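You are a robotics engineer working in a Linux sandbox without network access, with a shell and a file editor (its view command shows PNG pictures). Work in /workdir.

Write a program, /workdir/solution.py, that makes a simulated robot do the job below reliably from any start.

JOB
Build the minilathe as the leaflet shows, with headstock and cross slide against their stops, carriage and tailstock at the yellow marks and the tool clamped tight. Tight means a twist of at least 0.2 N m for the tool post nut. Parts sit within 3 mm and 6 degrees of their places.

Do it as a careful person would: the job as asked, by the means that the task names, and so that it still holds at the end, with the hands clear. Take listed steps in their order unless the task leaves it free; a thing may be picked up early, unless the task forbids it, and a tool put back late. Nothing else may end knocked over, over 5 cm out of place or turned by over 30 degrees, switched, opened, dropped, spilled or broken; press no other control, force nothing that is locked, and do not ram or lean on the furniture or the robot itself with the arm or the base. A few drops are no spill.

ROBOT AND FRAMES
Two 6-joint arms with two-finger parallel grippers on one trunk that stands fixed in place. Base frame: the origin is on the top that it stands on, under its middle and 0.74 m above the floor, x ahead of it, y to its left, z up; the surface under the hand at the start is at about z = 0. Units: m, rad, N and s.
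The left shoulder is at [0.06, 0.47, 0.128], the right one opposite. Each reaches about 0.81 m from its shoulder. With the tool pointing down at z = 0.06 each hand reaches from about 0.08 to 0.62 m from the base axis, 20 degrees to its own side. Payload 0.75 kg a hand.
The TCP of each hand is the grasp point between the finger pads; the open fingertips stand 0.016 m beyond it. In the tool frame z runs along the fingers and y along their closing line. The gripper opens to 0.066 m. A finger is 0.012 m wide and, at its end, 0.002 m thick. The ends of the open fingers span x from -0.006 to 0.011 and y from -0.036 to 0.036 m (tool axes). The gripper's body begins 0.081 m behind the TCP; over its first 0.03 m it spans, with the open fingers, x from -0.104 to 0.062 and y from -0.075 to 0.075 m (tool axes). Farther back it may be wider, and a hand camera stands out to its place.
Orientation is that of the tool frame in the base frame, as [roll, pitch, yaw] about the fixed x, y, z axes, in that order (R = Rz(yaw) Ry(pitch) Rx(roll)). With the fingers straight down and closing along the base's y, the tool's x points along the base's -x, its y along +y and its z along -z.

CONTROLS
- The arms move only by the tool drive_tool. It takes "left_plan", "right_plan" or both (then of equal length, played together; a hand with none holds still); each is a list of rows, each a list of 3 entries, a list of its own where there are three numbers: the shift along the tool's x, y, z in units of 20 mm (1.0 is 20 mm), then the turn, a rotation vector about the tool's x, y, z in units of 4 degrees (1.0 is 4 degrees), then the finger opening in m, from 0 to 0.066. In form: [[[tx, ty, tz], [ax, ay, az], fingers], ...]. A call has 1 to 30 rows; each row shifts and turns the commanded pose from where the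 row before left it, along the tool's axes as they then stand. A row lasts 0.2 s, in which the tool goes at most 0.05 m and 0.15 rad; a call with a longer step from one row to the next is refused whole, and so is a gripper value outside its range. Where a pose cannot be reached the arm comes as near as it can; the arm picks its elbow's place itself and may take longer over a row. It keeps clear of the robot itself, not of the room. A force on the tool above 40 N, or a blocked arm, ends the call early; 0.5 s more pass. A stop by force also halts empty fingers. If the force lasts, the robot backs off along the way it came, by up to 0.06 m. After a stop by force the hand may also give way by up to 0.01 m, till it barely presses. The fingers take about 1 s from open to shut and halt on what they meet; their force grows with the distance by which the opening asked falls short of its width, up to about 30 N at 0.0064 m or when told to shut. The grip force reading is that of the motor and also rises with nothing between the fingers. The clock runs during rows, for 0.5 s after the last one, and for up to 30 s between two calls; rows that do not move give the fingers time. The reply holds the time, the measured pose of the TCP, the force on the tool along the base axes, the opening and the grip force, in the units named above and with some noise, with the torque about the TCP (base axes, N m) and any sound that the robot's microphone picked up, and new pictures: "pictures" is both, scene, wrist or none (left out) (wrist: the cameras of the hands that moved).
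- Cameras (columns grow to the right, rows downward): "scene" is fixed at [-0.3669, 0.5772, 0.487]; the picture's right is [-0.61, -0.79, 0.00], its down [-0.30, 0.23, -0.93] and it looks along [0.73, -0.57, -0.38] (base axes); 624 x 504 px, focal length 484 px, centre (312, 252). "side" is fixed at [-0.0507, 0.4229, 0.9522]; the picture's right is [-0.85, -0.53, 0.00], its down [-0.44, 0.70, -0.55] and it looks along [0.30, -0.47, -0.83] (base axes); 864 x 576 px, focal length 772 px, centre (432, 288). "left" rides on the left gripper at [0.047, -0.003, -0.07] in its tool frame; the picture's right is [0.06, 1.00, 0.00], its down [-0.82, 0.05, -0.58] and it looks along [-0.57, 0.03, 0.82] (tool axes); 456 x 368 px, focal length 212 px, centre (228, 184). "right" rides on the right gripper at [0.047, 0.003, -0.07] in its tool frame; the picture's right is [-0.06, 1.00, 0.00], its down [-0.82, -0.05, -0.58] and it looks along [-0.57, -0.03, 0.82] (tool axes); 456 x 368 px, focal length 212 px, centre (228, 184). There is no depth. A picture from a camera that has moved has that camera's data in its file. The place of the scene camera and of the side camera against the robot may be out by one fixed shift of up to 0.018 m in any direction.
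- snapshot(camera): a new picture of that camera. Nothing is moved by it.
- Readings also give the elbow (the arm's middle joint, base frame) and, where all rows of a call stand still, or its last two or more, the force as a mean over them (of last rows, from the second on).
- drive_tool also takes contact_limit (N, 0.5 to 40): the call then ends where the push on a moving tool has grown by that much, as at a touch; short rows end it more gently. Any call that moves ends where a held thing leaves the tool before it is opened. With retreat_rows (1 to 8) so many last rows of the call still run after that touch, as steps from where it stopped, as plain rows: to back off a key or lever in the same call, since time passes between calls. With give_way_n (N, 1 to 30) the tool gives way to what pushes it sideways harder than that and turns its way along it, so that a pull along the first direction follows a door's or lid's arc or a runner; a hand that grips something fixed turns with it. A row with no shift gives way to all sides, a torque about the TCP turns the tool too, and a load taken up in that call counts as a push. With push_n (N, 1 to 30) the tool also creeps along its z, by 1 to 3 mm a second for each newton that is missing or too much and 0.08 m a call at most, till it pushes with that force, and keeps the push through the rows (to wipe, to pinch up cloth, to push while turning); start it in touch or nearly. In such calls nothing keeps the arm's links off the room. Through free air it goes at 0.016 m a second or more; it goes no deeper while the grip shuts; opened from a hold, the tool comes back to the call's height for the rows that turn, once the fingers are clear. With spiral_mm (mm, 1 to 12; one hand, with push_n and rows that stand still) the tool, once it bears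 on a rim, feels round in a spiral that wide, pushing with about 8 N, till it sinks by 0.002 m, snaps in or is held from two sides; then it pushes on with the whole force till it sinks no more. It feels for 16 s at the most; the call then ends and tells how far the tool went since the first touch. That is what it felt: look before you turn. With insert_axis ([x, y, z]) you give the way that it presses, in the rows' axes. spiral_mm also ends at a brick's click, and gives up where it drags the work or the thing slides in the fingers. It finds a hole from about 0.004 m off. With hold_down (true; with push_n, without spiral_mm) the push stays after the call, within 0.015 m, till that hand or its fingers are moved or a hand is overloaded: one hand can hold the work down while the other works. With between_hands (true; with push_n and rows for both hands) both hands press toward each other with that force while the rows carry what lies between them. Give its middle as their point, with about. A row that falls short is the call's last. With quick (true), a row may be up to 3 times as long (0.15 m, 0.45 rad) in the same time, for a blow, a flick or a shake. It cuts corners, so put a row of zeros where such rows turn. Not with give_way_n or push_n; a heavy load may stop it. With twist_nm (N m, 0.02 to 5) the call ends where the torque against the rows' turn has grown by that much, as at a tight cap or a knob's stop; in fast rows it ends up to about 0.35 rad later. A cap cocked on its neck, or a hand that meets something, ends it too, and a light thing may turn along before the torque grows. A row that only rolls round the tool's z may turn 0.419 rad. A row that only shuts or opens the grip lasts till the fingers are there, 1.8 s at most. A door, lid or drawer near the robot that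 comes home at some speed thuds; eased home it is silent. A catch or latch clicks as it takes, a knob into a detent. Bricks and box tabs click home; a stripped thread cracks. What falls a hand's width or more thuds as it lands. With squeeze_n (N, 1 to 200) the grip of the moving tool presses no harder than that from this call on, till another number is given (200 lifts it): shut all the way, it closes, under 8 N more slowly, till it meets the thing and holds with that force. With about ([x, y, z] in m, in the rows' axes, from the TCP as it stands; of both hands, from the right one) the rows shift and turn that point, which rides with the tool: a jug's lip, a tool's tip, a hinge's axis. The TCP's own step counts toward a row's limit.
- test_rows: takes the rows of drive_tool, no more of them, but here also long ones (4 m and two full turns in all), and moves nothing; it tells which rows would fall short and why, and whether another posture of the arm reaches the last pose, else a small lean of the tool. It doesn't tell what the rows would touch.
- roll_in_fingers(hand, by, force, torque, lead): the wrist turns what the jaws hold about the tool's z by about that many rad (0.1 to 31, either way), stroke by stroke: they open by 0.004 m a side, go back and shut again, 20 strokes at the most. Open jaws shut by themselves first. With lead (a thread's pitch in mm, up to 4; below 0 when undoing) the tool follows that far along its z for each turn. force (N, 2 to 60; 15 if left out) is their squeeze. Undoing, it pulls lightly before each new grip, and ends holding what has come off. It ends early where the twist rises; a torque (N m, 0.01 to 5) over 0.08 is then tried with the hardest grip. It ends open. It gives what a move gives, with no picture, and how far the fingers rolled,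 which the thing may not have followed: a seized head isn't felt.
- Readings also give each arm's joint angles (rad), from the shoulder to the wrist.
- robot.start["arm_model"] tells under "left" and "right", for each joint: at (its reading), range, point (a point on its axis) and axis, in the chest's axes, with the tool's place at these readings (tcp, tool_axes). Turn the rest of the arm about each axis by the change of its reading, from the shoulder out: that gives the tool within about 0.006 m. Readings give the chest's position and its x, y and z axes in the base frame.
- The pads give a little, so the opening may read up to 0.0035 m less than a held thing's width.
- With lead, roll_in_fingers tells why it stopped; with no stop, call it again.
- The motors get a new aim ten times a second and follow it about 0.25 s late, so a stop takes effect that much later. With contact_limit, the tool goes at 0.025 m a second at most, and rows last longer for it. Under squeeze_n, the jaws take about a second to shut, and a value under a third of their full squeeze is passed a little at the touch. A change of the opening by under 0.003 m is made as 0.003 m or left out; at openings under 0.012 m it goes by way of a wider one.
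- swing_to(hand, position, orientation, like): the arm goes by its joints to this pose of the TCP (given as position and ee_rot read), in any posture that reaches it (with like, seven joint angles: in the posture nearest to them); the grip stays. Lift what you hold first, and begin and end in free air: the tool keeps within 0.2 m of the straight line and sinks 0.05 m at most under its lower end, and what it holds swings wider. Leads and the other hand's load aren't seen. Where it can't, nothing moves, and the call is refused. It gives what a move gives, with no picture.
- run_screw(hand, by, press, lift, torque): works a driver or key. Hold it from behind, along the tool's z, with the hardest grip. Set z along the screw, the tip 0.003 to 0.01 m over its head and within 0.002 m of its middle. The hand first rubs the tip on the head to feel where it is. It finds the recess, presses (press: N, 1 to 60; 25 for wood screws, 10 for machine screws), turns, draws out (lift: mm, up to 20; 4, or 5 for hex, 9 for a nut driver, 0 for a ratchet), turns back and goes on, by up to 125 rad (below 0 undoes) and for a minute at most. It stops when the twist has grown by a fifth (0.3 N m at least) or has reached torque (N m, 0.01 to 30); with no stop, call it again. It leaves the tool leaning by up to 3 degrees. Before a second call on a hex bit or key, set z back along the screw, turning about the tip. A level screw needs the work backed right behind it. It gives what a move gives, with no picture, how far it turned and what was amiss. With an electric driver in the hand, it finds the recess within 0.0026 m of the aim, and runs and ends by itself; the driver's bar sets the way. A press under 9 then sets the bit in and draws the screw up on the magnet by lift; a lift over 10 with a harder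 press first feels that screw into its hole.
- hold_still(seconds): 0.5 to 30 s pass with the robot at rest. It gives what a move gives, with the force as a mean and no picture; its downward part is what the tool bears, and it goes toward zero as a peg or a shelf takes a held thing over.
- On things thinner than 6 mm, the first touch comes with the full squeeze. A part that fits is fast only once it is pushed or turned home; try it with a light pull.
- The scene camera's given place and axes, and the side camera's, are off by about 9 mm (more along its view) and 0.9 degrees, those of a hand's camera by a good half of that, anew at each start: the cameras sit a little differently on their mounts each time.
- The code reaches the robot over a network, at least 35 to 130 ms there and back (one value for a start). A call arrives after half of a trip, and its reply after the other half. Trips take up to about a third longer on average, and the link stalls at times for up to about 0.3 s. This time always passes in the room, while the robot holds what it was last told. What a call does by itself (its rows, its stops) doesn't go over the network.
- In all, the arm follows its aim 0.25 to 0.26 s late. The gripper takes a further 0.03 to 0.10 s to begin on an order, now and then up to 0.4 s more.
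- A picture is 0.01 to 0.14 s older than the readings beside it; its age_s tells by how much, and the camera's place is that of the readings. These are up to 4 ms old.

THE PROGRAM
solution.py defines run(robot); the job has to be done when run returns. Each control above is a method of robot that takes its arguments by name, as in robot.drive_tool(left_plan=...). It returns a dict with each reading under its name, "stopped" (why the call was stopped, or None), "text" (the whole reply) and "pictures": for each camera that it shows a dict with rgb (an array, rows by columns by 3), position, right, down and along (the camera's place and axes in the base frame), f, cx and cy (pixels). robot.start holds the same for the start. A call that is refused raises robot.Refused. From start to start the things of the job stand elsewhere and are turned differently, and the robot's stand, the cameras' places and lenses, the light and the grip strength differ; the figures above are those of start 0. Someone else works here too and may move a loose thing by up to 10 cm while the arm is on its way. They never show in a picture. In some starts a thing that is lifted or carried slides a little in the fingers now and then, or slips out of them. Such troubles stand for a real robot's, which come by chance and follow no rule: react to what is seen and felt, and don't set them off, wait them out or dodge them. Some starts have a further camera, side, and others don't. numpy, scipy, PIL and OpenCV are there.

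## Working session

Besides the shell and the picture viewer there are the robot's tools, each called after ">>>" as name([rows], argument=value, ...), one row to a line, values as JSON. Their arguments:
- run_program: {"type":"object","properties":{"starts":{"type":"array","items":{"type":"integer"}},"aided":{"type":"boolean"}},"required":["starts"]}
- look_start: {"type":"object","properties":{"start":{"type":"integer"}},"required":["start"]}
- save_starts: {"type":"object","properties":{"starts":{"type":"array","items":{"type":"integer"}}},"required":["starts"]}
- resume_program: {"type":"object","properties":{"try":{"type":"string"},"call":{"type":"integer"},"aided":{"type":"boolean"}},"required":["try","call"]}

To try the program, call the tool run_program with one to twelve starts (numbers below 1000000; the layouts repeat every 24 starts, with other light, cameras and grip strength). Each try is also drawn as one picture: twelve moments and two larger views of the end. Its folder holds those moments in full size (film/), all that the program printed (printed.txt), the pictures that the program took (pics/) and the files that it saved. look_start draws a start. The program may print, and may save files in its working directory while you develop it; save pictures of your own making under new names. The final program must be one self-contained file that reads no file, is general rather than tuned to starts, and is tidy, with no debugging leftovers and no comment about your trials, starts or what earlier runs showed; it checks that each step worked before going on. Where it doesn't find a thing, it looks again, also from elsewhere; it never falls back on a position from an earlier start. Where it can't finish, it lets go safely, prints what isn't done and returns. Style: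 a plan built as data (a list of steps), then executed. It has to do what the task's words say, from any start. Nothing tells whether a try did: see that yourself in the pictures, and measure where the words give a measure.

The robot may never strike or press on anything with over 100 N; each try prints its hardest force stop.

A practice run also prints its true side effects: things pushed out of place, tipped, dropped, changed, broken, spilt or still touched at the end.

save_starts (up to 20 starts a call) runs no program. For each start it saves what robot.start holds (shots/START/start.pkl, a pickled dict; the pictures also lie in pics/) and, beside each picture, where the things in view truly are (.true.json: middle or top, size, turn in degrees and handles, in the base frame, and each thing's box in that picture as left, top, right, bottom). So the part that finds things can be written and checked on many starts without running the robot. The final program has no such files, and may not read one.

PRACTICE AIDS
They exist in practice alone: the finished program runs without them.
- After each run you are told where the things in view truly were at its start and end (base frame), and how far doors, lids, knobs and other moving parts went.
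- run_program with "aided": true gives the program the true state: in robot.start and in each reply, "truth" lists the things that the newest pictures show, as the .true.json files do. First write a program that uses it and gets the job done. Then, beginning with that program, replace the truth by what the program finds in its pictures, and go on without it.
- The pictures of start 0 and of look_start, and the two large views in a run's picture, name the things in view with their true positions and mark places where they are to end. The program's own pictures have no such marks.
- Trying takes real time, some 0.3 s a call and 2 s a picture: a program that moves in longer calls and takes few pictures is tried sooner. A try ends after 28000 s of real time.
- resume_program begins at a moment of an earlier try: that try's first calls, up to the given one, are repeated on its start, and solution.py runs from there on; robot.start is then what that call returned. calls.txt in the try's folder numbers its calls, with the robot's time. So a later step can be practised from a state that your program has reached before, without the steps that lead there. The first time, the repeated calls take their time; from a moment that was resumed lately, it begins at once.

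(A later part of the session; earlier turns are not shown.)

```bash
cd /workdir; grep -n "roll\|stroke\|steered\|gripped" runs/030_start33/notes.txt | sed -n '/roll/,$p' | cut -c1-170 | tail -90
```

```text
295:  1164 c451 p353     roll -81 lag 0.93 twist 0.02 short 2.84 walk [ 0.02  0.05 -0.09] home [0.23 1.08] 0.79/49 0.95/35 24.4 []
296:  1167 c452 p354     roll -1 lag 0.88 twist 0.05 short 2.74 walk [ 0.05  0.14 -0.23] home [0.01 0.76] 0.88/40 0.97/33 24.2 []
297:  1169 c453 p355     roll 79 lag 1.13 twist 0.06 short 3.2 walk [-0.02  0.02 -0.33] home [0.   0.59] 0.92/48 0.99/33 24.4 []
298:  1171 c454 p356     roll 159 lag 1.2 twist 0.09 short 2.98 walk [-0.05  0.09 -0.35] home [0.   0.39] 0.94/48 1.00/32 24.2 []
299:  1173 c455 p356    stroke 0.07593305498178107
300:  1182 c459 p358   gripped [ 0.08 -0.67  0.19 -0.45 -0.5  -0.  ] 0.92/83 width 24.8 25.4
302:  1184 c460 p359     roll -80 lag 0.99 twist -0.0 short 3.6 walk [0.27 0.29 0.07] home [0.83 0.66] 0.82/48 0.94/34 24.8 []
303:  1187 c461 p360     roll 0 lag 1.07 twist 0.04 short 3.23 walk [0.24 0.32 0.17] home [1.15 0.9 ] 0.91/42 0.97/32 24.8 []
304:  1189 c462 p361     roll 80 lag 1.39 twist 0.02 short 3.17 walk [0.19 0.24 0.37] home [1.22 0.74] 0.92/50 0.99/34 24.8 []
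305:  1191 c463 p362     roll 160 lag 0.97 twist 0.01 short 2.55 walk [0.17 0.22 0.54] home [1.56 0.98] 0.94/50 1.00/32 24.8 []
306:  1193 c464 p362    stroke 0.030755632418045124
307:  1202 c468 p364   gripped [ 0.63 -0.71 -0.3  -0.29 -0.21  0.12] 0.90/84 width 24.4 25.4
308:  1203 c469 p365     steered [ 1.35  0.33 -0.01]
309:  1204 c470 p366     steered [ 1.15  0.43 -0.01]
311:  1207 c471 p367     roll -81 lag 0.98 twist 0.03 short 1.8 walk [ 0.07  0.28 -0.08] home [0.28 0.52] 0.82/48 0.96/29 24.4 []
312:  1209 c472 p368     roll -2 lag 1.15 twist 0.08 short 1.34 walk [ 0.09  0.45 -0.05] home [ 0.14 -0.08] 0.85/39 0.97/33 24.2 []
313:  1211 c473 p369     roll 15 lag 0.96 twist 0.08 short 1.43 walk [0.13 0.35 0.02] home [-0.   -0.12] 0.90/45 0.98/31 24.2 []
314:  1212 c474 p370     roll 30 lag 1.13 twist 0.06 short 1.76 walk [0.09 0.27 0.11] home [-0.   -0.09] 0.89/48 0.99/31 24.2 []
315:  1215 c475 p371     roll 111 lag 1.03 twist 0.04 short 0.78 walk [0.06 0.29 0.24] home [-0.   -0.38] 0.92/39 0.98/32 24.2 []
316:  1216 c476 p372     roll 126 lag 1.13 twist 0.02 short 0.46 walk [0.02 0.36 0.23] home [-0.   -0.46] 0.89/39 1.00/29 24.2 []
317:  1218 c477 p373     roll 142 lag 1.23 twist 0.02 short 0.56 walk [0.01 0.4  0.23] home [-0.   -0.65] 0.91/43 1.00/29 24.2 []
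318:  1219 c478 p374     roll 158 lag 1.12 twist 0.04 short 0.65 walk [-0.    0.35  0.34] home [ 0.11 -0.57] 0.94/48 1.00/30 24.2 []
319:  1221 c479 p374    stroke 0.08281124715848628
320:  1231 c484 p377   gripped [-0.16  0.07 -0.86  0.15  0.06  0.09] 0.91/84 width 24.8 25.4
322:  1232 c485 p378     roll -145 lag 1.1 twist 0.0 short 0.98 walk [0.13 0.28 0.32] home [ 0.6 -0.5] 0.88/51 0.99/35 24.8 []
323:  1234 c486 p379     roll -129 lag 0.81 twist 0.06 short 1.18 walk [0.08 0.25 0.56] home [ 1.51 -0.61] 0.86/49 0.98/34 24.8 []
324:  1236 c487 p380     roll -113 lag 1.17 twist 0.03 short 1.55 walk [0.08 0.19 0.23] home [ 1.82 -0.73] 0.86/48 0.97/30 24.8 []
325:  1237 c488 p381     roll -97 lag 1.0 twist 0.03 short 2.11 walk [0.11 0.12 0.06] home [ 2.16 -0.57] 0.79/50 0.96/26 24.8 []
326:  1240 c489 p382     roll -17 lag 1.08 twist 0.02 short 1.58 walk [0.16 0.21 0.07] home [ 1.95 -0.74] 0.85/40 0.97/15 24.8 []
327:  1241 c490 p383     roll -1 lag 1.18 twist 0.06 short 1.51 walk [ 0.16  0.22 -0.09] home [ 1.93 -0.72] 0.84/39 0.98/33 24.8 []
328:  1243 c491 p384     roll 15 lag 1.18 twist 0.08 short 1.84 walk [ 0.21  0.09 -0.16] home [ 1.68 -0.67] 0.89/44 0.99/33 24.8 []
329:  1245 c492 p385     roll 95 lag 1.17 twist 0.11 short 1.47 walk [ 0.12  0.02 -0.21] home [ 1.73 -0.73] 0.89/44 0.98/35 24.8 []
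330:  1247 c493 p386     roll 111 lag 0.91 twist 0.06 short 1.32 walk [ 0.08  0.07 -0.27] home [ 1.92 -0.97] 0.88/41 0.99/33 24.8 []
331:  1248 c494 p387     roll 127 lag 0.99 twist 0.07 short 1.13 walk [ 0.13  0.04 -0.26] home [ 1.99 -0.94] 0.85/41 1.00/30 24.8 []
332:  1250 c495 p388     roll 143 lag 0.98 twist 0.03 short 1.18 walk [ 0.17  0.05 -0.23] home [ 2.17 -0.92] 0.87/44 0.99/31 24.8 []
333:  1251 c496 p389     roll 159 lag 1.07 twist 0.05 short 1.43 walk [ 0.18  0.03 -0.22] home [ 2.26 -0.39] 0.92/48 1.00/33 24.8 []
334:  1253 c497 p389    stroke 0.09490982792994829
335:  1262 c501 p391   gripped [ 0.18  0.78 -0.28  0.58  0.11 -0.32] 0.92/84 width 24.8 25.4
336:  1263 c502 p392     steered [ 1.73 -0.13 -0.01]
337:  1264 c503 p393     steered [ 1.45 -0.17 -0.01]
338:  1266 c504 p394     steered [ 1.27 -0.14 -0.01]
340:  1267 c505 p395     roll -146 lag 1.2 twist -0.03 short -0.48 walk [ 0.01 -0.02 -0.01] home [ 1.29 -0.39] 0.88/50 0.99/31 24.8 []
341:  1269 c506 p396     roll -130 lag 1.09 twist 0.05 short -0.13 walk [ 0.01 -0.01  0.01] home [ 0.81 -0.46] 0.84/48 0.99/30 24.8 []
342:  1270 c507 p397     roll -114 lag 1.22 twist 0.08 short -0.11 walk [-0.02 -0.02 -0.14] home [ 0.69 -0.47] 0.80/49 0.99/32 24.8 []
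343:  1272 c508 p398     roll -98 lag 1.12 twist 0.02 short 0.49 walk [-0.03 -0.13 -0.39] home [ 0.65 -0.52] 0.74/49 0.95/32 24.8 []
344:  1274 c509 p399     roll -82 lag 1.09 twist 0.05 short 0.37 walk [ 0.03 -0.01 -0.53] home [ 0.28 -0.49] 0.74/49 0.98/32 24.8 []
345:  1275 c510 p400     roll -67 lag 1.39 twist 0.08 short 0.53 walk [-0.02 -0.06 -0.98] home [ 0.18 -0.83] 0.72/49 0.97/32 24.8 []
346:  1277 c511 p401     roll -50 lag 1.11 twist 0.04 short 0.16 walk [-0.01  0.08 -0.95] home [-0.   -0.81] 0.71/49 0.97/30 24.6 []
347:  1279 c512 p402     roll -34 lag 1.16 twist 0.05 short 0.27 walk [-0.03  0.29 -1.01] home [ 0.13 -0.9 ] 0.77/42 0.95/31 24.6 []
348:  1280 c513 p403     roll -18 lag 1.1 twist 0.01 short 0.37 walk [-0.02  0.5  -0.99] home [-0.01 -1.14] 0.82/41 0.96/29 24.4 []
349:  1282 c514 p404     roll -3 lag 1.32 twist 0.04 short 0.2 walk [-0.04  0.53 -0.97] home [-0.01 -1.23] 0.87/39 0.97/29 24.4 []
350:  1284 c515 p405     roll 14 lag 1.13 twist 0.0 short 0.32 walk [-0.05  0.34 -1.15] home [-0.01 -1.14] 0.89/45 0.98/31 24.4 []
351:  1285 c516 p406     roll 30 lag 0.9 twist 0.03 short 0.5 walk [-0.09  0.31 -0.93] home [-0.01 -1.32] 0.88/50 0.99/30 24.4 []
352:  1287 c517 p407     roll 46 lag 1.08 twist 0.05 short 0.52 walk [-0.13  0.3  -1.03] home [-0.01 -1.51] 0.91/50 1.00/30 24.4 []
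353:  1288 c518 p408     roll 62 lag 1.11 twist 0.03 short 0.45 walk [-0.13  0.26 -1.11] home [-0.01 -1.42] 0.91/49 1.00/30 24.4 []
354:  1290 c519 p409     roll 78 lag 1.31 twist 0.04 short 0.32 walk [-0.14  0.26 -1.12] home [-0.01 -1.42] 0.90/47 0.99/30 24.4 []
355:  1292 c520 p410     roll 94 lag 1.18 twist 0.02 short 0.34 walk [-0.2   0.25 -1.14] home [-0.01 -1.36] 0.91/45 1.00/29 24.4 []
356:  1294 c521 p411     roll 110 lag 1.19 twist 0.04 short 0.29 walk [-0.23  0.27 -1.19] home [-0.01 -1.47] 0.90/41 0.99/29 24.4 []
357:  1295 c522 p412     roll 126 lag 0.99 twist 0.03 short 0.32 walk [-0.21  0.37 -1.22] home [-0.01 -1.51] 0.89/40 1.00/27 24.4 []
358:  1297 c523 p413     roll 142 lag 1.1 twist 0.05 short 0.42 walk [-0.2   0.35 -1.16] home [-0.01 -1.43] 0.90/44 0.99/29 24.4 []
359:  1299 c524 p414     roll 158 lag 1.3 twist 0.05 short 0.55 walk [-0.16  0.39 -1.18] home [-0.01 -1.47] 0.91/48 1.00/29 24.4 []
360:  1300 c525 p414    stroke 0.06672004595718514
361:  1312 c531 p418   gripped [ 0.58 -0.42  0.59  0.15 -0.36  0.03] 0.91/84 width 24.8 25.4
362:  1313 c532 p419     steered [ 0.36 -1.29 -0.  ]
364:  1314 c533 p420     roll -144 lag 1.38 twist 0.08 short -0.9 walk [ 0.04 -0.    0.11] home [ 0.63 -0.82] 0.88/50 0.99/31 24.8 []
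365:  1316 c534 p421     roll -128 lag 1.26 twist 0.08 short -0.5 walk [-0.02 -0.08 -0.07] home [ 0.87 -0.78] 0.86/48 0.99/31 24.8 []
366:  1318 c535 p422     roll -113 lag 2.38 twist 0.21 short -0.41 walk [-0.08 -0.13 -0.33] home [1.64 0.29] 0.76/48 0.98/31 24.8 []
367:  1320 c536 p423     roll -108 lag 2.12 twist 0.24 short -0.59 walk [-0.15  0.05 -0.23] home [1.71 0.47] 0.70/48 0.98/30 24.8 []
368:  1324 c537 p424     roll -103 lag 2.4 twist 0.24 short -0.38 walk [-0.09  0.13 -0.07] home [1.81 0.69] 0.67/50 0.98/29 24.8 []
369:  1326 c538 p425     roll -97 lag 1.21 twist 0.08 short 0.26 walk [-0.08  0.6  -0.05] home [2.08 0.22] 0.62/47 0.99/28 24.4 []
370:  1327 c539 p426     roll -92 lag 1.5 twist 0.12 short 0.98 walk [-0.12  1.09 -0.53] home [3.   0.76] 0.74/49 0.99/27 24.4 []
371:  1329 c540 p427     roll -76 lag 0.99 twist 0.05 short 1.62 walk [ 0.03  2.16 -0.63] home [ 3.06 -0.24] 0.65/47 0.97/24 24.0 []
388:  1606 c599 p479   gripped [ 0.01  0.71 -0.07 -0.14 -0.   -0.02] 0.99/123 width 43.6 43.7
399:  1647 c618 p492   gripped [ 0.34  0.06  0.29 -0.13  0.09  0.13] 0.97/89 width 35.4 35.4
409:  1688 c634 p503   gripped [-0.68 -0.05  0.09  0.06 -0.21  0.28] 0.89/74 width 24.4 25.4
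412:  1690 c635 p504     roll -27 lag 1.78 twist 0.28 short -0.28 walk [0.15 0.69 0.17] home [0.83 0.13] 0.86/43 0.96/31 24.2 []
413:  1692 c636 p505     roll -22 lag 1.97 twist 0.27 short -0.08 walk [0.19 0.9  0.2 ] home [0.77 0.22] 0.82/42 0.98/30 24.4 []
414:  1694 c637 p506     roll -17 lag 1.98 twist 0.29 short 0.0 walk [0.17 1.03 0.06] home [0.63 0.19] 0.82/41 0.98/30 24.4 []
415:  1695 c638 p507     roll -12 lag 1.95 twist 0.28 short 0.18 walk [ 0.16  1.21 -0.03] home [0.59 0.14] 0.84/41 0.96/30 24.4 []
416:  1696 c639 p508     roll -8 lag 2.24 twist 0.29 short 0.22 walk [ 0.2   1.46 -0.18] home [0.51 0.1 ] 0.85/41 0.98/29 24.4 []
417:  1698 c640 p509     roll -2 lag 1.87 twist 0.34 short 0.3 walk [0.23 2.21 0.11] home [ 0.38 -0.08] 0.90/42 0.99/29 24.6 []
418:  1699 c641 p510     roll 4 lag 0.58 twist 0.12 short 0.78 walk [0.27 3.37 0.39] home [ 0.27 -0.03] 0.82/40 0.98/26 24.4 []
419:  1701 c642 p510    stroke 0.31568758609436764
420:  1709 c647 p513   gripped [ 0.29  0.5   0.16 -0.13  0.01 -0.15] 0.93/84 width 24.4 25.4
424:  1711 c648 p514     roll -146 lag 0.41 twist 0.0 short -11.81 walk [0.11 3.23 2.61] home [0.59 1.18] 0.93/35 0.96/26 24.0 []
425:  1714 c649 p514    stroke 0.00015742386228820355
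426:  1722 c655 p518   gripped [ 0.27 -0.17 -0.67  0.16  0.31  0.34] 0.69/60 width 24.4 25.4
427:  1723 c656 p519     steered [ 0.62  1.09 -0.  ]
431:  1725 c657 p520     roll -144 lag 1.12 twist 0.06 short -6.33 walk [ 0.65  2.66 -3.81] home [0.46 1.54] 0.76/35 0.98/23 21.6 []
432:  1727 c658 p520    stroke 0.030961072152971048
```

```bash
cd /workdir && grep -h "STOP" runs/02[6-9]_*/notes.txt runs/030_*/notes.txt | cut -c1-160 | head -40; cat src/b_parts.py | sed -n 60,153p; grep -n "def other_way_round" -A22 src/f_find.py; grep -n "def find_fixture" -A32 src/f_find.py
```

```text
  1341 c570 p453 STOP None s body; short by 0.006 m and 0.0 rad) right joints allow a turn about the tool's z of: [0.349, 0.0] chest position: [0.0, 0.0001, 0.1
  1349 c576 p456 STOP None s body; short by 0.004 m and 0.0 rad) right joints allow a turn about the tool's z of: [0.349, 0.0] chest position: [0.0, 0.0001, 0.1
  1358 c583 p460 STOP None body; short by 0.007 m and 0.017 rad) right joints allow a turn about the tool's z of: [0.349, 0.0] chest position: [0.0, 0.0001, 0.1
  1368 c590 p464 STOP None s body; short by 0.007 m and 0.0 rad) right joints allow a turn about the tool's z of: [0.349, 0.0] chest position: [0.0, 0.0001, 0.1
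  1378 c597 p468 STOP None s body; short by 0.007 m and 0.0 rad) right joints allow a turn about the tool's z of: [0.349, 0.0] chest position: [0.0, 0.0001, 0.1
  1387 c604 p472 STOP None s body; short by 0.007 m and 0.0 rad) right joints allow a turn about the tool's z of: [0.349, 0.0] chest position: [0.0, 0.0001, 0.1
  1396 c611 p476 STOP None s body; short by 0.007 m and 0.0 rad) right joints allow a turn about the tool's z of: [0.349, 0.0] chest position: [0.0, 0.0001, 0.1
  1405 c617 p479 STOP None s body; short by 0.003 m and 0.0 rad) right joints allow a turn about the tool's z of: [0.349, 0.0] chest position: [0.0, 0.0001, 0.1
  1413 c623 p482 STOP None s body; short by 0.003 m and 0.0 rad) right joints allow a turn about the tool's z of: [0.349, 0.0] chest position: [0.0, 0.0001, 0.1
   846 c305 p242 STOP stopped in row 5 (right hand): the held thing left the tool; the commanded pose is now the measured one t position: [0.0001, 0.0, 0.128] c
   904 c323 p254 STOP stopped in row 6 (right hand): the held thing left the tool; the commanded pose is now the measured one t position: [0.0001, 0.0, 0.128] c
   320 c61 p49 STOP None 's body; short by 0.006 m and 0.017 rad) right joints allow a turn about the tool's z of: [0.0, 0.0] chest position: [-0.0, 0.0, 0.1281
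   684 c153 p122 STOP stopped in row 3 (right hand): the force on the tool passed its limit at 40 N (the readings are from after the stop); the commanded pose i
   707 c168 p129 STOP stopped in row 3 (right hand): the force on the tool passed its limit at 40 N (the readings are from after the stop); the commanded pose i
   731 c185 p138 STOP stopped in row 3 (right hand): the force on the tool passed its limit at 42 N (the readings are from after the stop); the commanded pose i
   756 c202 p147 STOP stopped in row 3 (right hand): the force on the tool passed its limit at 40 N (the readings are from after the stop); the commanded pose i
   777 c217 p154 STOP stopped in row 3 (right hand): the force on the tool passed its limit at 40 N (the readings are from after the stop); the commanded pose i
   799 c232 p161 STOP stopped in row 3 (right hand): the force on the tool passed its limit at 42 N (the readings are from after the stop); the commanded pose i
   822 c248 p169 STOP stopped in row 3 (right hand): the force on the tool passed its limit at 40 N (the readings are from after the stop); the commanded pose i
  1232 c437 p310 STOP stopped in row 6 (left hand): the force on the tool passed its limit at 40 N (the readings are from after the stop); the commanded pose is
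   901 c256 p203 STOP stopped in row 4 (right hand): the force on the tool passed its limit at 40 N (the readings are from after the stop); the commanded pose i
   904 c258 p203 STOP stopped in row 4 (right hand): the force on the tool passed its limit at 40 N (the readings are from after the stop); the commanded pose i
   907 c260 p203 STOP stopped in row 4 (right hand): the force on the tool passed its limit at 40 N (the readings are from after the stop); the commanded pose i
   912 c262 p203 STOP stopped in row 4 (right hand): the force on the tool passed its limit at 40 N (the readings are from after the stop); the commanded pose i
   917 c264 p203 STOP stopped in row 3 (right hand): the force on the tool passed its limit at 40 N (the readings are from after the stop); the commanded pose i
   922 c266 p203 STOP stopped in row 4 (right hand): the force on the tool passed its limit at 40 N (the readings are from after the stop); the commanded pose i
   927 c268 p203 STOP stopped in row 4 (right hand): the force on the tool passed its limit at 40 N (the readings are from after the stop); the commanded pose i
   932 c270 p203 STOP stopped in row 6 (right hand): the force on the tool passed its limit at 40 N (the readings are from after the stop); the commanded pose i
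   936 c272 p203 STOP stopped in row 4 (right hand): the force on the tool passed its limit at 40 N (the readings are from after the stop); the commanded pose i
  1332 c541 p427 STOP stopped in row 7 (right hand): the held thing left the tool; the commanded pose is now the measured one sition: [-0.0001, 0.0001, 0.128] c
  1405 c581 p457 STOP stopped in row 4 (right hand): the force on the tool passed its limit at 65 N (the readings are from after the stop); the commanded pose i
        rod("metal", "x", (24.8, 39.8), 5.9, (0, SPINDLE_HEIGHT)), rod("metal", "x", (-40.1, -24.8), 3.85, (0, SPINDLE_HEIGHT)),
        *pin(0, -12.1, 55.5, 2.6, 7.4), *pin(0, 12.1, 55.5, 2.6, 7.4)),
    "tailstock": Shape(
        *housing(19.2, 22.7, 55.5, (24.7, 30.5)), *tee_foot("x", -19.4, 19.4),
        rod("metal", "x", (21.8, 36.4), 2.85, (0, SPINDLE_HEIGHT)), bore("x", -21.8, 5.15, (0, SPINDLE_HEIGHT))),
    "motor": Shape(
        *housing(22.2, 21.8, 39.5, (16.6, 22.3)), rod("brass", "x", (-40.6, -30.5), 15.3, (0, 18.9)),
        box("label", 17.1, 10.1, (39.5, 39.6)), *(bore("z", 0, 3, (0, side * 12.1)) for side in SIDES)),
    "carriage": Shape(*tee_slot("y", (-39.7, 36.2), 21.85, 0, 15.7), box("metal", 21.85, (36.2, 39.7), (0, 21.7)),
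                      *tee_foot("x", -21, 21)),
    "slide": Shape(
        box("metal", 17.7, 49.7, (0, 9.7)), *tee_foot("y", -22, 49.5), rod("metal", "y", (-64.7, -49.7), 2.85, (0, 4.7)),
        *pin(0, -12, 9.7, 2.85, 27.3), *(box("metal", 17.7, (y - 1.2, y + 1.2), (9.7, 12.5)) for y in (-29, 5))),
    "guard": Shape(
        box("red", (-9.4, -7.4), 27.2, (0, 130.6)), box("red", (-9.4, 11), 27.2, (128.6, 130.6)),
        *(solid for side in SIDES for solid in (
            box("red", (-9.4, 11), (side * 25.2, side * 27.2), (0, 130.6)),
            box("red", 7.85, (side * 27.2, side * 42.5), (0, 7.7)), bore("z", 7.7, 3, (0, side * 35.1))))),
    "gear": disc_with_hub(22.7, 9.9, 4, 4),
    "wheel": disc_with_hub(17.6, 9.5, 5.8, 3.25),
    "chuck": Shape(rod("metal", "z", (0, 11.2), 23.8), rod("metal", "z", (11.2, 21.3), 23.85), bore("z", 0, 6.35),
                   rod("metal", "z", (21.3, 29), (19, 12), edges=False)),
    "centre": Shape(rod("metal", "z", (0, 28.9), 4.9), rod("metal", "z", (28.9, 41), 7.9), rod("metal", "z", (41, 53), (7.9, 0.4))),
    "post": Shape(*(box("blue", x, 14.9, (0, top)) for x, top in (
        ((-17.9, -14.6), 8.6), ((-14.6, -5.2), 3.7), ((-5.2, 7.3), 8.6), ((7.3, 17.9), 11.7))),
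                  bore("z", 0, 3.2), bore("z", 8.6, 3.2)),
    "tool": Shape(box("black", 3.8, (-26.9, 18.8), (0, 7.6)), taper("brass", "y", (18.8, 26.8), (3.8, (0, 7.6)), (1.6, (4, 7.6)))),
    "ring": Shape(rod("metal", "z", (0, 7.6), 15.9), bore("z", 0, 3.25), bore("z", 7.6, 3.25)),
    "nut": Shape(rod("black", "z", (4.6, 12.6), 12.7), rod("black", "z", (0, 4.6), 6.8), bore("z", 0, 2.9), bore("z", 12.6, 2.9)),
    "stop": Shape(box("red", 6.8, 22.8, (0, 41.6)), *(bore("z", 0, 3, (0, side * 13.1)) for side in SIDES)),
    "left tray": tray(120, 100, (-49, -45, 35, 4.5, 24), (-49, -79.5, 35, 4.5, 24)),
    "right tray": tray(120, 100, *((x, y, 4.5, 21, 24) for x, y in ((-56, 51), (-23, 51), (63, 50), (96, 50), (63, -54), (96, -54))),
                       (-83, -71, 2, 2, 22), (-57, -71, 2, 2, 22), (10, -66, 9, 4, 26), (10, -37, 4, 4, 19)),
    "back tray": tray(32, 125, *((x, 28, 2.7, 9.5, 18.5) for x in (-13, 13))),
    "leaflet": Shape(taper("paper", "z", (0, 287), ((0, 2), 211), ((128, 130), 211)),
                     taper("paper", "z", (0, 280), ((6, 195), 209), ((131, 195), 209), edges=False)),
}
# How each part can be gripped, best first: the closing line, the width, the middle of the gripped faces, and how far
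# the fingertips may reach past that.
PINCHES = {
    "headstock": [(Y, 45.4, (0, 0, 32), (9,)), (X, 49.6, (0, 0, 16), (9,)), (Y, 45.4, (13, 0, 44), (6,))],
    "tailstock": [(Y, 45.4, (0, 0, 32), (9,)), (X, 43.6, (0, 0, 18), (9,))],
    "motor": [(Y, 43.6, (-2, 0, 22), (9,)), (Z, 39.5, (-2, 0, 19.8), (9,))],
    "carriage": [(X, 43.7, (0, 0, 8), (5.5, 2)), (Z, 27.1, (0, 0, 2.2), (9,))],
    "slide": [(X, 35.4, (0, 8, 4.8), (3, 0.5)), (X, 35.4, (0, 24, 4.8), (3, 0.5)), (Y, 5.7, (0, -12, 26), (7,))],
    "guard": [(Y, 54.4, (0.8, 0, 105), (7, 3)), (Y, 54.4, (0.8, 0, 75), (7, 3))],
    "gear": [(Y, 42, (0, 0, 9.7), (8, 3))],
    "wheel": [(Y, 35, (0, 0, 10.5), (8, 3))],
    "chuck": [(Y, 47, (0, 0, 12), (8, 3))],
    "centre": [(Y, 15.8, (0, 0, 35.5), (6, 3))],
    "post": [(Y, 29.8, (2, 0, 5), (3, 0.5)), (X, 35.8, (0, 0, 4.5), (2.7, 0.5))],
    "tool": [(X, 7.6, (0, -21.5, 3.8), (3, 1.5)), (Z, 7.6, (0, -10, 3.8), (2,))],
    "ring": [(Y, 31.8, (0, 0, 3.8), (7, 2.2))],
    "nut": [(Y, 25.4, (0, 0, 8.6), (6.5, 2.2))],
    "stop": [(Y, 45.6, (0, 0, 25), (8, 2)), (X, 13.6, (0, 0, 28), (6,)), (Z, 41.6, (0, 0, 20.8), (4.5, 1))],
}
# The axes that may point up when a part is set down on the table, best first.
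RESTS = {
    "headstock": [Z, Y, -Y], "tailstock": [Z, X, Y, -Y], "motor": [Z, -X, Y, -Y], "carriage": [Z, -Y], "slide": [Z],
    "guard": [Z, X], "gear": [X, -Z], "wheel": [X, -Z], "chuck": [X, Z], "centre": [X], "post": [Z, -X, Y, -Y],
    "tool": [Z, X, -X], "ring": [Z], "nut": [Z, X], "stop": [Z, X, -X, Y, -Y],
}
# The weights of the heavier parts, N.
WEIGHTS = {"headstock": 2.5, "motor": 2.3, "tailstock": 2.2, "chuck": 1.2, "slide": 0.8, "carriage": 0.5, "guard": 0.5}
# Where the trays' cradles hold their parts.
CRADLES = {
    "left tray": [("guard", shift(62.9, 61.3, 11.8) @ turn(Z, -90)), ("gear", shift(-50, 52, 32.7) @ turn(X, -90)),
                  ("chuck", shift(-8, 12.7, 34.9) @ turn(X, 90)), ("wheel", shift(-77.5, 0, 28.9) @ turn(Y, -90))],
    "right tray": [("centre", shift(10, -71.6, 27.4) @ turn(X, -90)), ("wheel", shift(-80, -4.2, 28.9) @ turn(X, 90))],
    "back tray": [("tool", shift(0.2, 28.1, 18.7) @ turn(Z, -90))],
}
# What has to be kept clear of: the walls and the other kit from the room's corner, an arm's foot, the wider space round
# it that its hand may not enter, and the robot's post.
ROOM = Shape(box("wall", (-1100, 60), (-60, 0), (0, 900)), box("wall", (0, 60), (0, 1700), (0, 900)),
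             box("unknown", (-510, -270), (968, 1400), (0, 65)),
             taper("unknown", "z", (0, 300), ((-200, 0), (1020, 1500)), ((-70, 0), (1020, 1500))))
ARM_FOOT = Shape(rod("unknown", "z", (0, 22), 108), rod("unknown", "z", (22, 150), 62), box("unknown", (-200, -40), 60, (0, 70)))
OWN_FOOT = Shape(rod("unknown", "z", (0, 80), 120), rod("unknown", "z", (80, 120), (120, 62)), rod("unknown", "z", (120, 175), 62))
TRUNK = Shape(rod("unknown", "z", (0, 125), 54), taper("unknown", "z", (125, 900), (30, 30), ((-290, -230), 30)))


def fingers(opening):
    """In the tool's frame: the blades of both fingers, their knuckles and their roots."""
    def across(side, inner, outer):
        return side * (opening / 2 + inner), side * (opening / 2 + outer)

    return [*(taper("finger", "z", (-53, 16), ((-23.6, 22.8), across(side, 5.45, 30.3)), ((-1.4, 8.3), across(side, 0, 2.15)))
              for side in SIDES),
            *(box("finger", (-23.6, 23.5), across(side, 12, 31), (-53, -41), edges=False) for side in SIDES),
            *(box("finger", (-23.6, 22.8), across(side, 5.45, 30.3), (-79, -53), edges=False) for side in SIDES)]


HAND = [box("finger", (-28, 22), 75, (-111, -79)), box("finger", (-104, -58), 23, (-140, -88)),
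        box("finger", (-62, -20), 18, (-135, -105)), box("finger", (20, 62), 11, (-92, -68)), box("finger", 28, 28, (-200, -106))]
304:def other_way_round(thing, pictures, others):
305-    """The likeliest other way round for a thing, and by how many telltale edge marks the pictures favour it."""
306-    def borne(T, telltale):
307-        trial = Thing(thing.name, thing.shape, T)
308-        found = [Edges(picture, trial, [t for t in others if picture.may_show(t)] + [trial], 3, 2) for picture in pictures]
309-        return sum((e.match(e.now()[1], 0.7)[1] / 0.8 - 0.45 * e.trust)[telltale[e.index]].sum() for e in found)
310-
311-    ways = [(thing.T @ twin, borne(thing.T @ twin, added) - borne(thing.T, removed)) for twin, removed, added in twins(thing.shape)]
312-    return max(ways, key=lambda way: way[1], default=(thing.T, -np.inf))
313-
314-
315-def share_out(places, names):
316-    """Given the finds at each of several places, gives each named part the place that makes most sense in all."""
317-    table = [[max((f for f in finds if f.thing.name == name), default=Find(None, 0, 0)) for finds in places] for name in names]
318-    rows, columns = linear_sum_assignment([[find.evidence for find in row] for row in table], maximize=True)
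319-    return [table[row][column] for row, column in zip(rows, columns) if table[row][column].thing]
320-
321-
322-def find_parts(search, names, spots):
323-    """Goes through the spots till each named part has been seen clearly. Returns the finds at each place."""
324-    places, wanted = [], set(names)
325-    for spot in spots:
326-        if wanted and clearance([max(finds).thing for finds in places], spot[None], False) > 14:
223:def find_fixture(search, name, xs, ys, yaw):
224-    """Finds something large that stands level, within ranges of place and turn."""
225-    shape, views = SHAPES[name], range(len(search.pictures))
226-    poses = level_poses(np.arange(*xs, 20), np.arange(*ys, 20), np.arange(-yaw, yaw + 1, min(yaw, 12))).reshape(-1, 4, 4)
227-    best = search.climb(shape, poses, views, six((10, 10, 0), (0, 0, min(yaw / 3, 5))), kept=3)[0][0]
228-    trials = [best @ twin for twin in (shift(), turn(Z, 180) if yaw == 180 else shift(0, 25), shift(0, -25))]
229-    return max(search.polish(name, T, views, (8, 5, 3, 1.5), six((20, 20, 0.01), (0.01, 0.01, 3))) for T in trials)
230-
231-
232-SIDE_UP = [turn(X, degrees) for degrees in (0, 90, 180, 270)] + [turn(Y, 90), turn(Y, -90)]
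233-BOX_TURNS = np.array([turn(Z, degrees) @ up for up in SIDE_UP for degrees in (0, 90, 180, 270)])
234-
235-
236-def resting_poses(shape, spot, ground, count=600):
237-    """Poses in which a part might lie at a spot: upright, on any other side, or propped up."""
238-    sides = BOX_TURNS[RANDOM.integers(24, size=count) % RANDOM.choice((4, 24), count)]
239-    lean = RANDOM.normal(size=(count, 3)) * RANDOM.choice((0, 16 * DEG), (count, 1))
240-    poses = pose(R=rot(lean)) @ turn(Z, RANDOM.uniform(0, 90, count)) @ sides @ pose(-shape.centre)
241-    lowest = apply(poses, shape.corners[::3])[..., 2].min(1)
242-    aside = RANDOM.normal(size=(count, 2)) * shape.radius / 2.5 * RANDOM.random((count, 1))
243-    return moved(poses, np.c_[spot[:2] + aside, ground + RANDOM.uniform(-1, 8, count) - lowest])
244-
245-
246-def improve(search, name, body, views, rounds=4):
247-    """The likeliest pose of a part whose body fills about the same room as at a given pose, whichever way round."""
248-    shape, best = SHAPES[name], Find(None, -np.inf, 0)
249-    for attempt in range(rounds):
250-        twins = body @ BOX_TURNS @ pose(-shape.body)
251-        trials = list(distinct(shape, twins[np.argsort(-search.score(shape, twins, views, 128))], 8))
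252-        if attempt:
253-            shaken = stepped(body, RANDOM.normal(size=(10, 6)) * six(5, 0 if shape.round else 18)) @ pose(-shape.body)
254-            trials = trials[:4] + list(shaken)
255-        finds = sorted(search.polish(name, T, views[:4], (4, 2, 1.2)) for T in trials)
```

```bash
cd /workdir && sed -n 262,294p runs/030_start33/notes.txt | cut -c1-170; sed -n 432,445p runs/030_start33/notes.txt | cut -c1-170; ls runs | tr '\n' ' '; for r in runs/02[2-6]*; do echo $r $(cat $r/notes.txt $r/printed.txt 2>/dev/null | grep -c " roll "); done
```

```text
  1064 c408 p319  plan nut right cost 6.8 screw 0 w 25   tilt 3 2
  1075 c410 p320   standoff right [ 4.07 -1.29  1.14 -0.11  1.37 -0.09] 0.94/66
  1075 c410 p320   way round -7.0
  1082 c415 p324   gripped [ 0.35 -0.01 -0.14  0.11  0.08  0.04] 0.91/84 width 24.8 25.4
  1085 c417 p326   lifted [-0.35  0.11 -3.11  0.16  0.28 -0.1 ] 0.93/52 trim [ 0.    0.1   0.16  0.06 -0.29 -0.03]
  1085 c417 p326  plan nut right cost 4.2 screw 0 w 25   tilt 2 1
  1096 c419 p327   brought [-2.55  0.62  0.19  0.21  0.09  0.08] 0.92/51 slip [ 0.01  0.06  0.1  -0.17 -0.01  0.  ]
  1098 c420 p328     line 16.2 [-1.75  0.39  0.  ] 0.3 0.92/51 0.91/55
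  1101 c421 p329     line 5.9 [-1.42 -0.26  0.02] 0.3 0.89/51 0.91/51
  1105 c422 p330     line 2.7 [-0.25 -0.72  0.02] 0.4 0.92/51 0.88/38
  1106 c423 p331     line 1.0 [-0.88 -0.01  0.01] 0.3 0.93/51 0.93/39
  1110 c424 p332     line 1.6 [-0.32  0.21 -0.  ] 0.1 0.92/51 0.92/37
  1114 c425 p333     push 3.1 -> 8.9 [ 0.03 -0.16  0.  ] 0.1 0 bias [0. 0. 0.] onto [0.01 0.14 0.09] 0.90/52 0.94/37
  1115 c426 p334     push 1.5 -> 7.7 [ 0.05 -0.03  0.  ] 0.3 0 bias [ 0.02 -0.01  0.  ] onto [-0.   -0.01  0.04] 0.89/52 0.95/35
  1115 c426 p334 STEP nut
  1118 c427 p335     roll -28 lag 0.69 twist 0.07 short 5.24 walk [ 0.03 -0.02 -0.05] home [-0.01 -1.29] 0.88/43 0.97/32 24.8 []
  1120 c428 p336     roll 52 lag 0.76 twist 0.03 short 5.89 walk [ 0.02 -0.03 -0.01] home [-0.01 -1.48] 0.92/51 0.99/30 24.8 []
  1122 c429 p337     roll 132 lag 0.79 twist 0.04 short 4.67 walk [ 0.03  0.08 -0.06] home [-0.01 -1.48] 0.92/42 0.99/22 24.8 []
  1124 c430 p338     roll 160 lag 0.71 twist 0.03 short 4.11 walk [ 0.01 -0.05  0.09] home [ 0.44 -1.26] 0.95/50 0.99/34 24.8 []
  1125 c431 p338    stroke 0.051703257885287714
  1137 c437 p342   gripped [-0.09 -0.35  0.75 -0.08 -0.05 -0.03] 0.94/86 width 24.6 25.4
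  1138 c438 p343     steered [ 0.58 -1.19  0.  ]
  1138 c438 p343 STEP nut
  1140 c439 p344     roll -81 lag 0.79 twist 0.07 short 4.64 walk [ 0.01  0.   -0.06] home [ 0.46 -1.08] 0.89/53 0.94/32 24.6 []
  1143 c440 p345     roll -1 lag 0.91 twist 0.01 short 5.08 walk [ 0.03 -0.02 -0.2 ] home [ 1.21 -0.31] 0.92/41 0.96/34 24.6 []
  1146 c441 p346     roll 79 lag 0.96 twist 0.04 short 4.59 walk [ 0.01 -0.09  0.05] home [ 0.7  -0.03] 0.94/51 0.99/35 24.6 []
  1148 c442 p347     roll 159 lag 0.98 twist 0.01 short 4.35 walk [ 0.   -0.15  0.27] home [0.74 1.4 ] 0.95/48 0.99/33 24.6 []
  1149 c443 p347    stroke 0.038799660269687945
  1158 c447 p349   gripped [-0.24 -0.09 -0.13  0.08 -0.3  -0.41] 0.92/84 width 24.4 25.4
  1160 c448 p350     steered [ 0.89  1.38 -0.  ]
  1161 c449 p351     steered [ 0.73  1.46 -0.01]
  1162 c450 p352     steered [ 0.61  1.34 -0.01]
  1162 c450 p352 STEP nut
  1727 c658 p520    stroke 0.030961072152971048
  1729 c660 p520   followed tool [ 0.38 40.4 ] 0.35/38 [-0.24  0.12 -0.49  0.02 -0.54  0.21] [-0.17  0.13 -0.48  0.03 -0.55  0.21] [ 0.02  0.19 -0.11  0.12 -0.4   0.25] [
Traceback (most recent call last):
  File "solution.py", line 2811, in run_
    rig.build()
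    ~~~~~~~~~^^
  File "solution.py", line 2708, in build
    self.advance(step)
    ~~~~~~~~~~~~^^^^^^
  File "solution.py", line 2639, in advance
    self.set_down(move.arm, move.target) if move.target.kind == "rest" else self.mount(move, step, onto)
                                                                            ~~~~~~~~~~^^^^^^^^^^^^^^^^^^
  File "solution.py", line 2355, in mount
    self.screw(arm, step, onto)
002_start1 004_start0 005_start0 005_start20 006_start0 007_start1 007_start3 007_start9 008_start0 009_start0 010_start0 011_start0 012_start2 013_start2 014_start0 014_start1 014_start10 014_start13 014_start17 014_start2 014_start3 014_start4 014_start5 014_start6 014_start7 014_start8 015_start7 015_start9 016_start0 016_start2 017_start3 018_start3 019_start3 020_start0 020_start2 021_start0 022_start0 023_start0 024_start0 025_start0 026_start1 026_start2 026_start3 026_start6 026_start8 026_start9 027_start0 028_start10 028_start11 028_start12 028_start14 028_start15 028_start16 028_start18 028_start19 028_start20 028_start21 028_start22 028_start23 029_start0 030_start26 030_start28 030_start30 030_start32 030_start33 030_start36 030_start37 030_start40 030_start42 030_start43 030_start44 030_start45 runs/022_start0 2
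runs/023_start0 30
runs/024_start0 30
runs/025_start0 49
runs/026_start1 86
runs/026_start2 57
runs/026_start3 70
runs/026_start6 0
runs/026_start8 0
runs/026_start9 0
```

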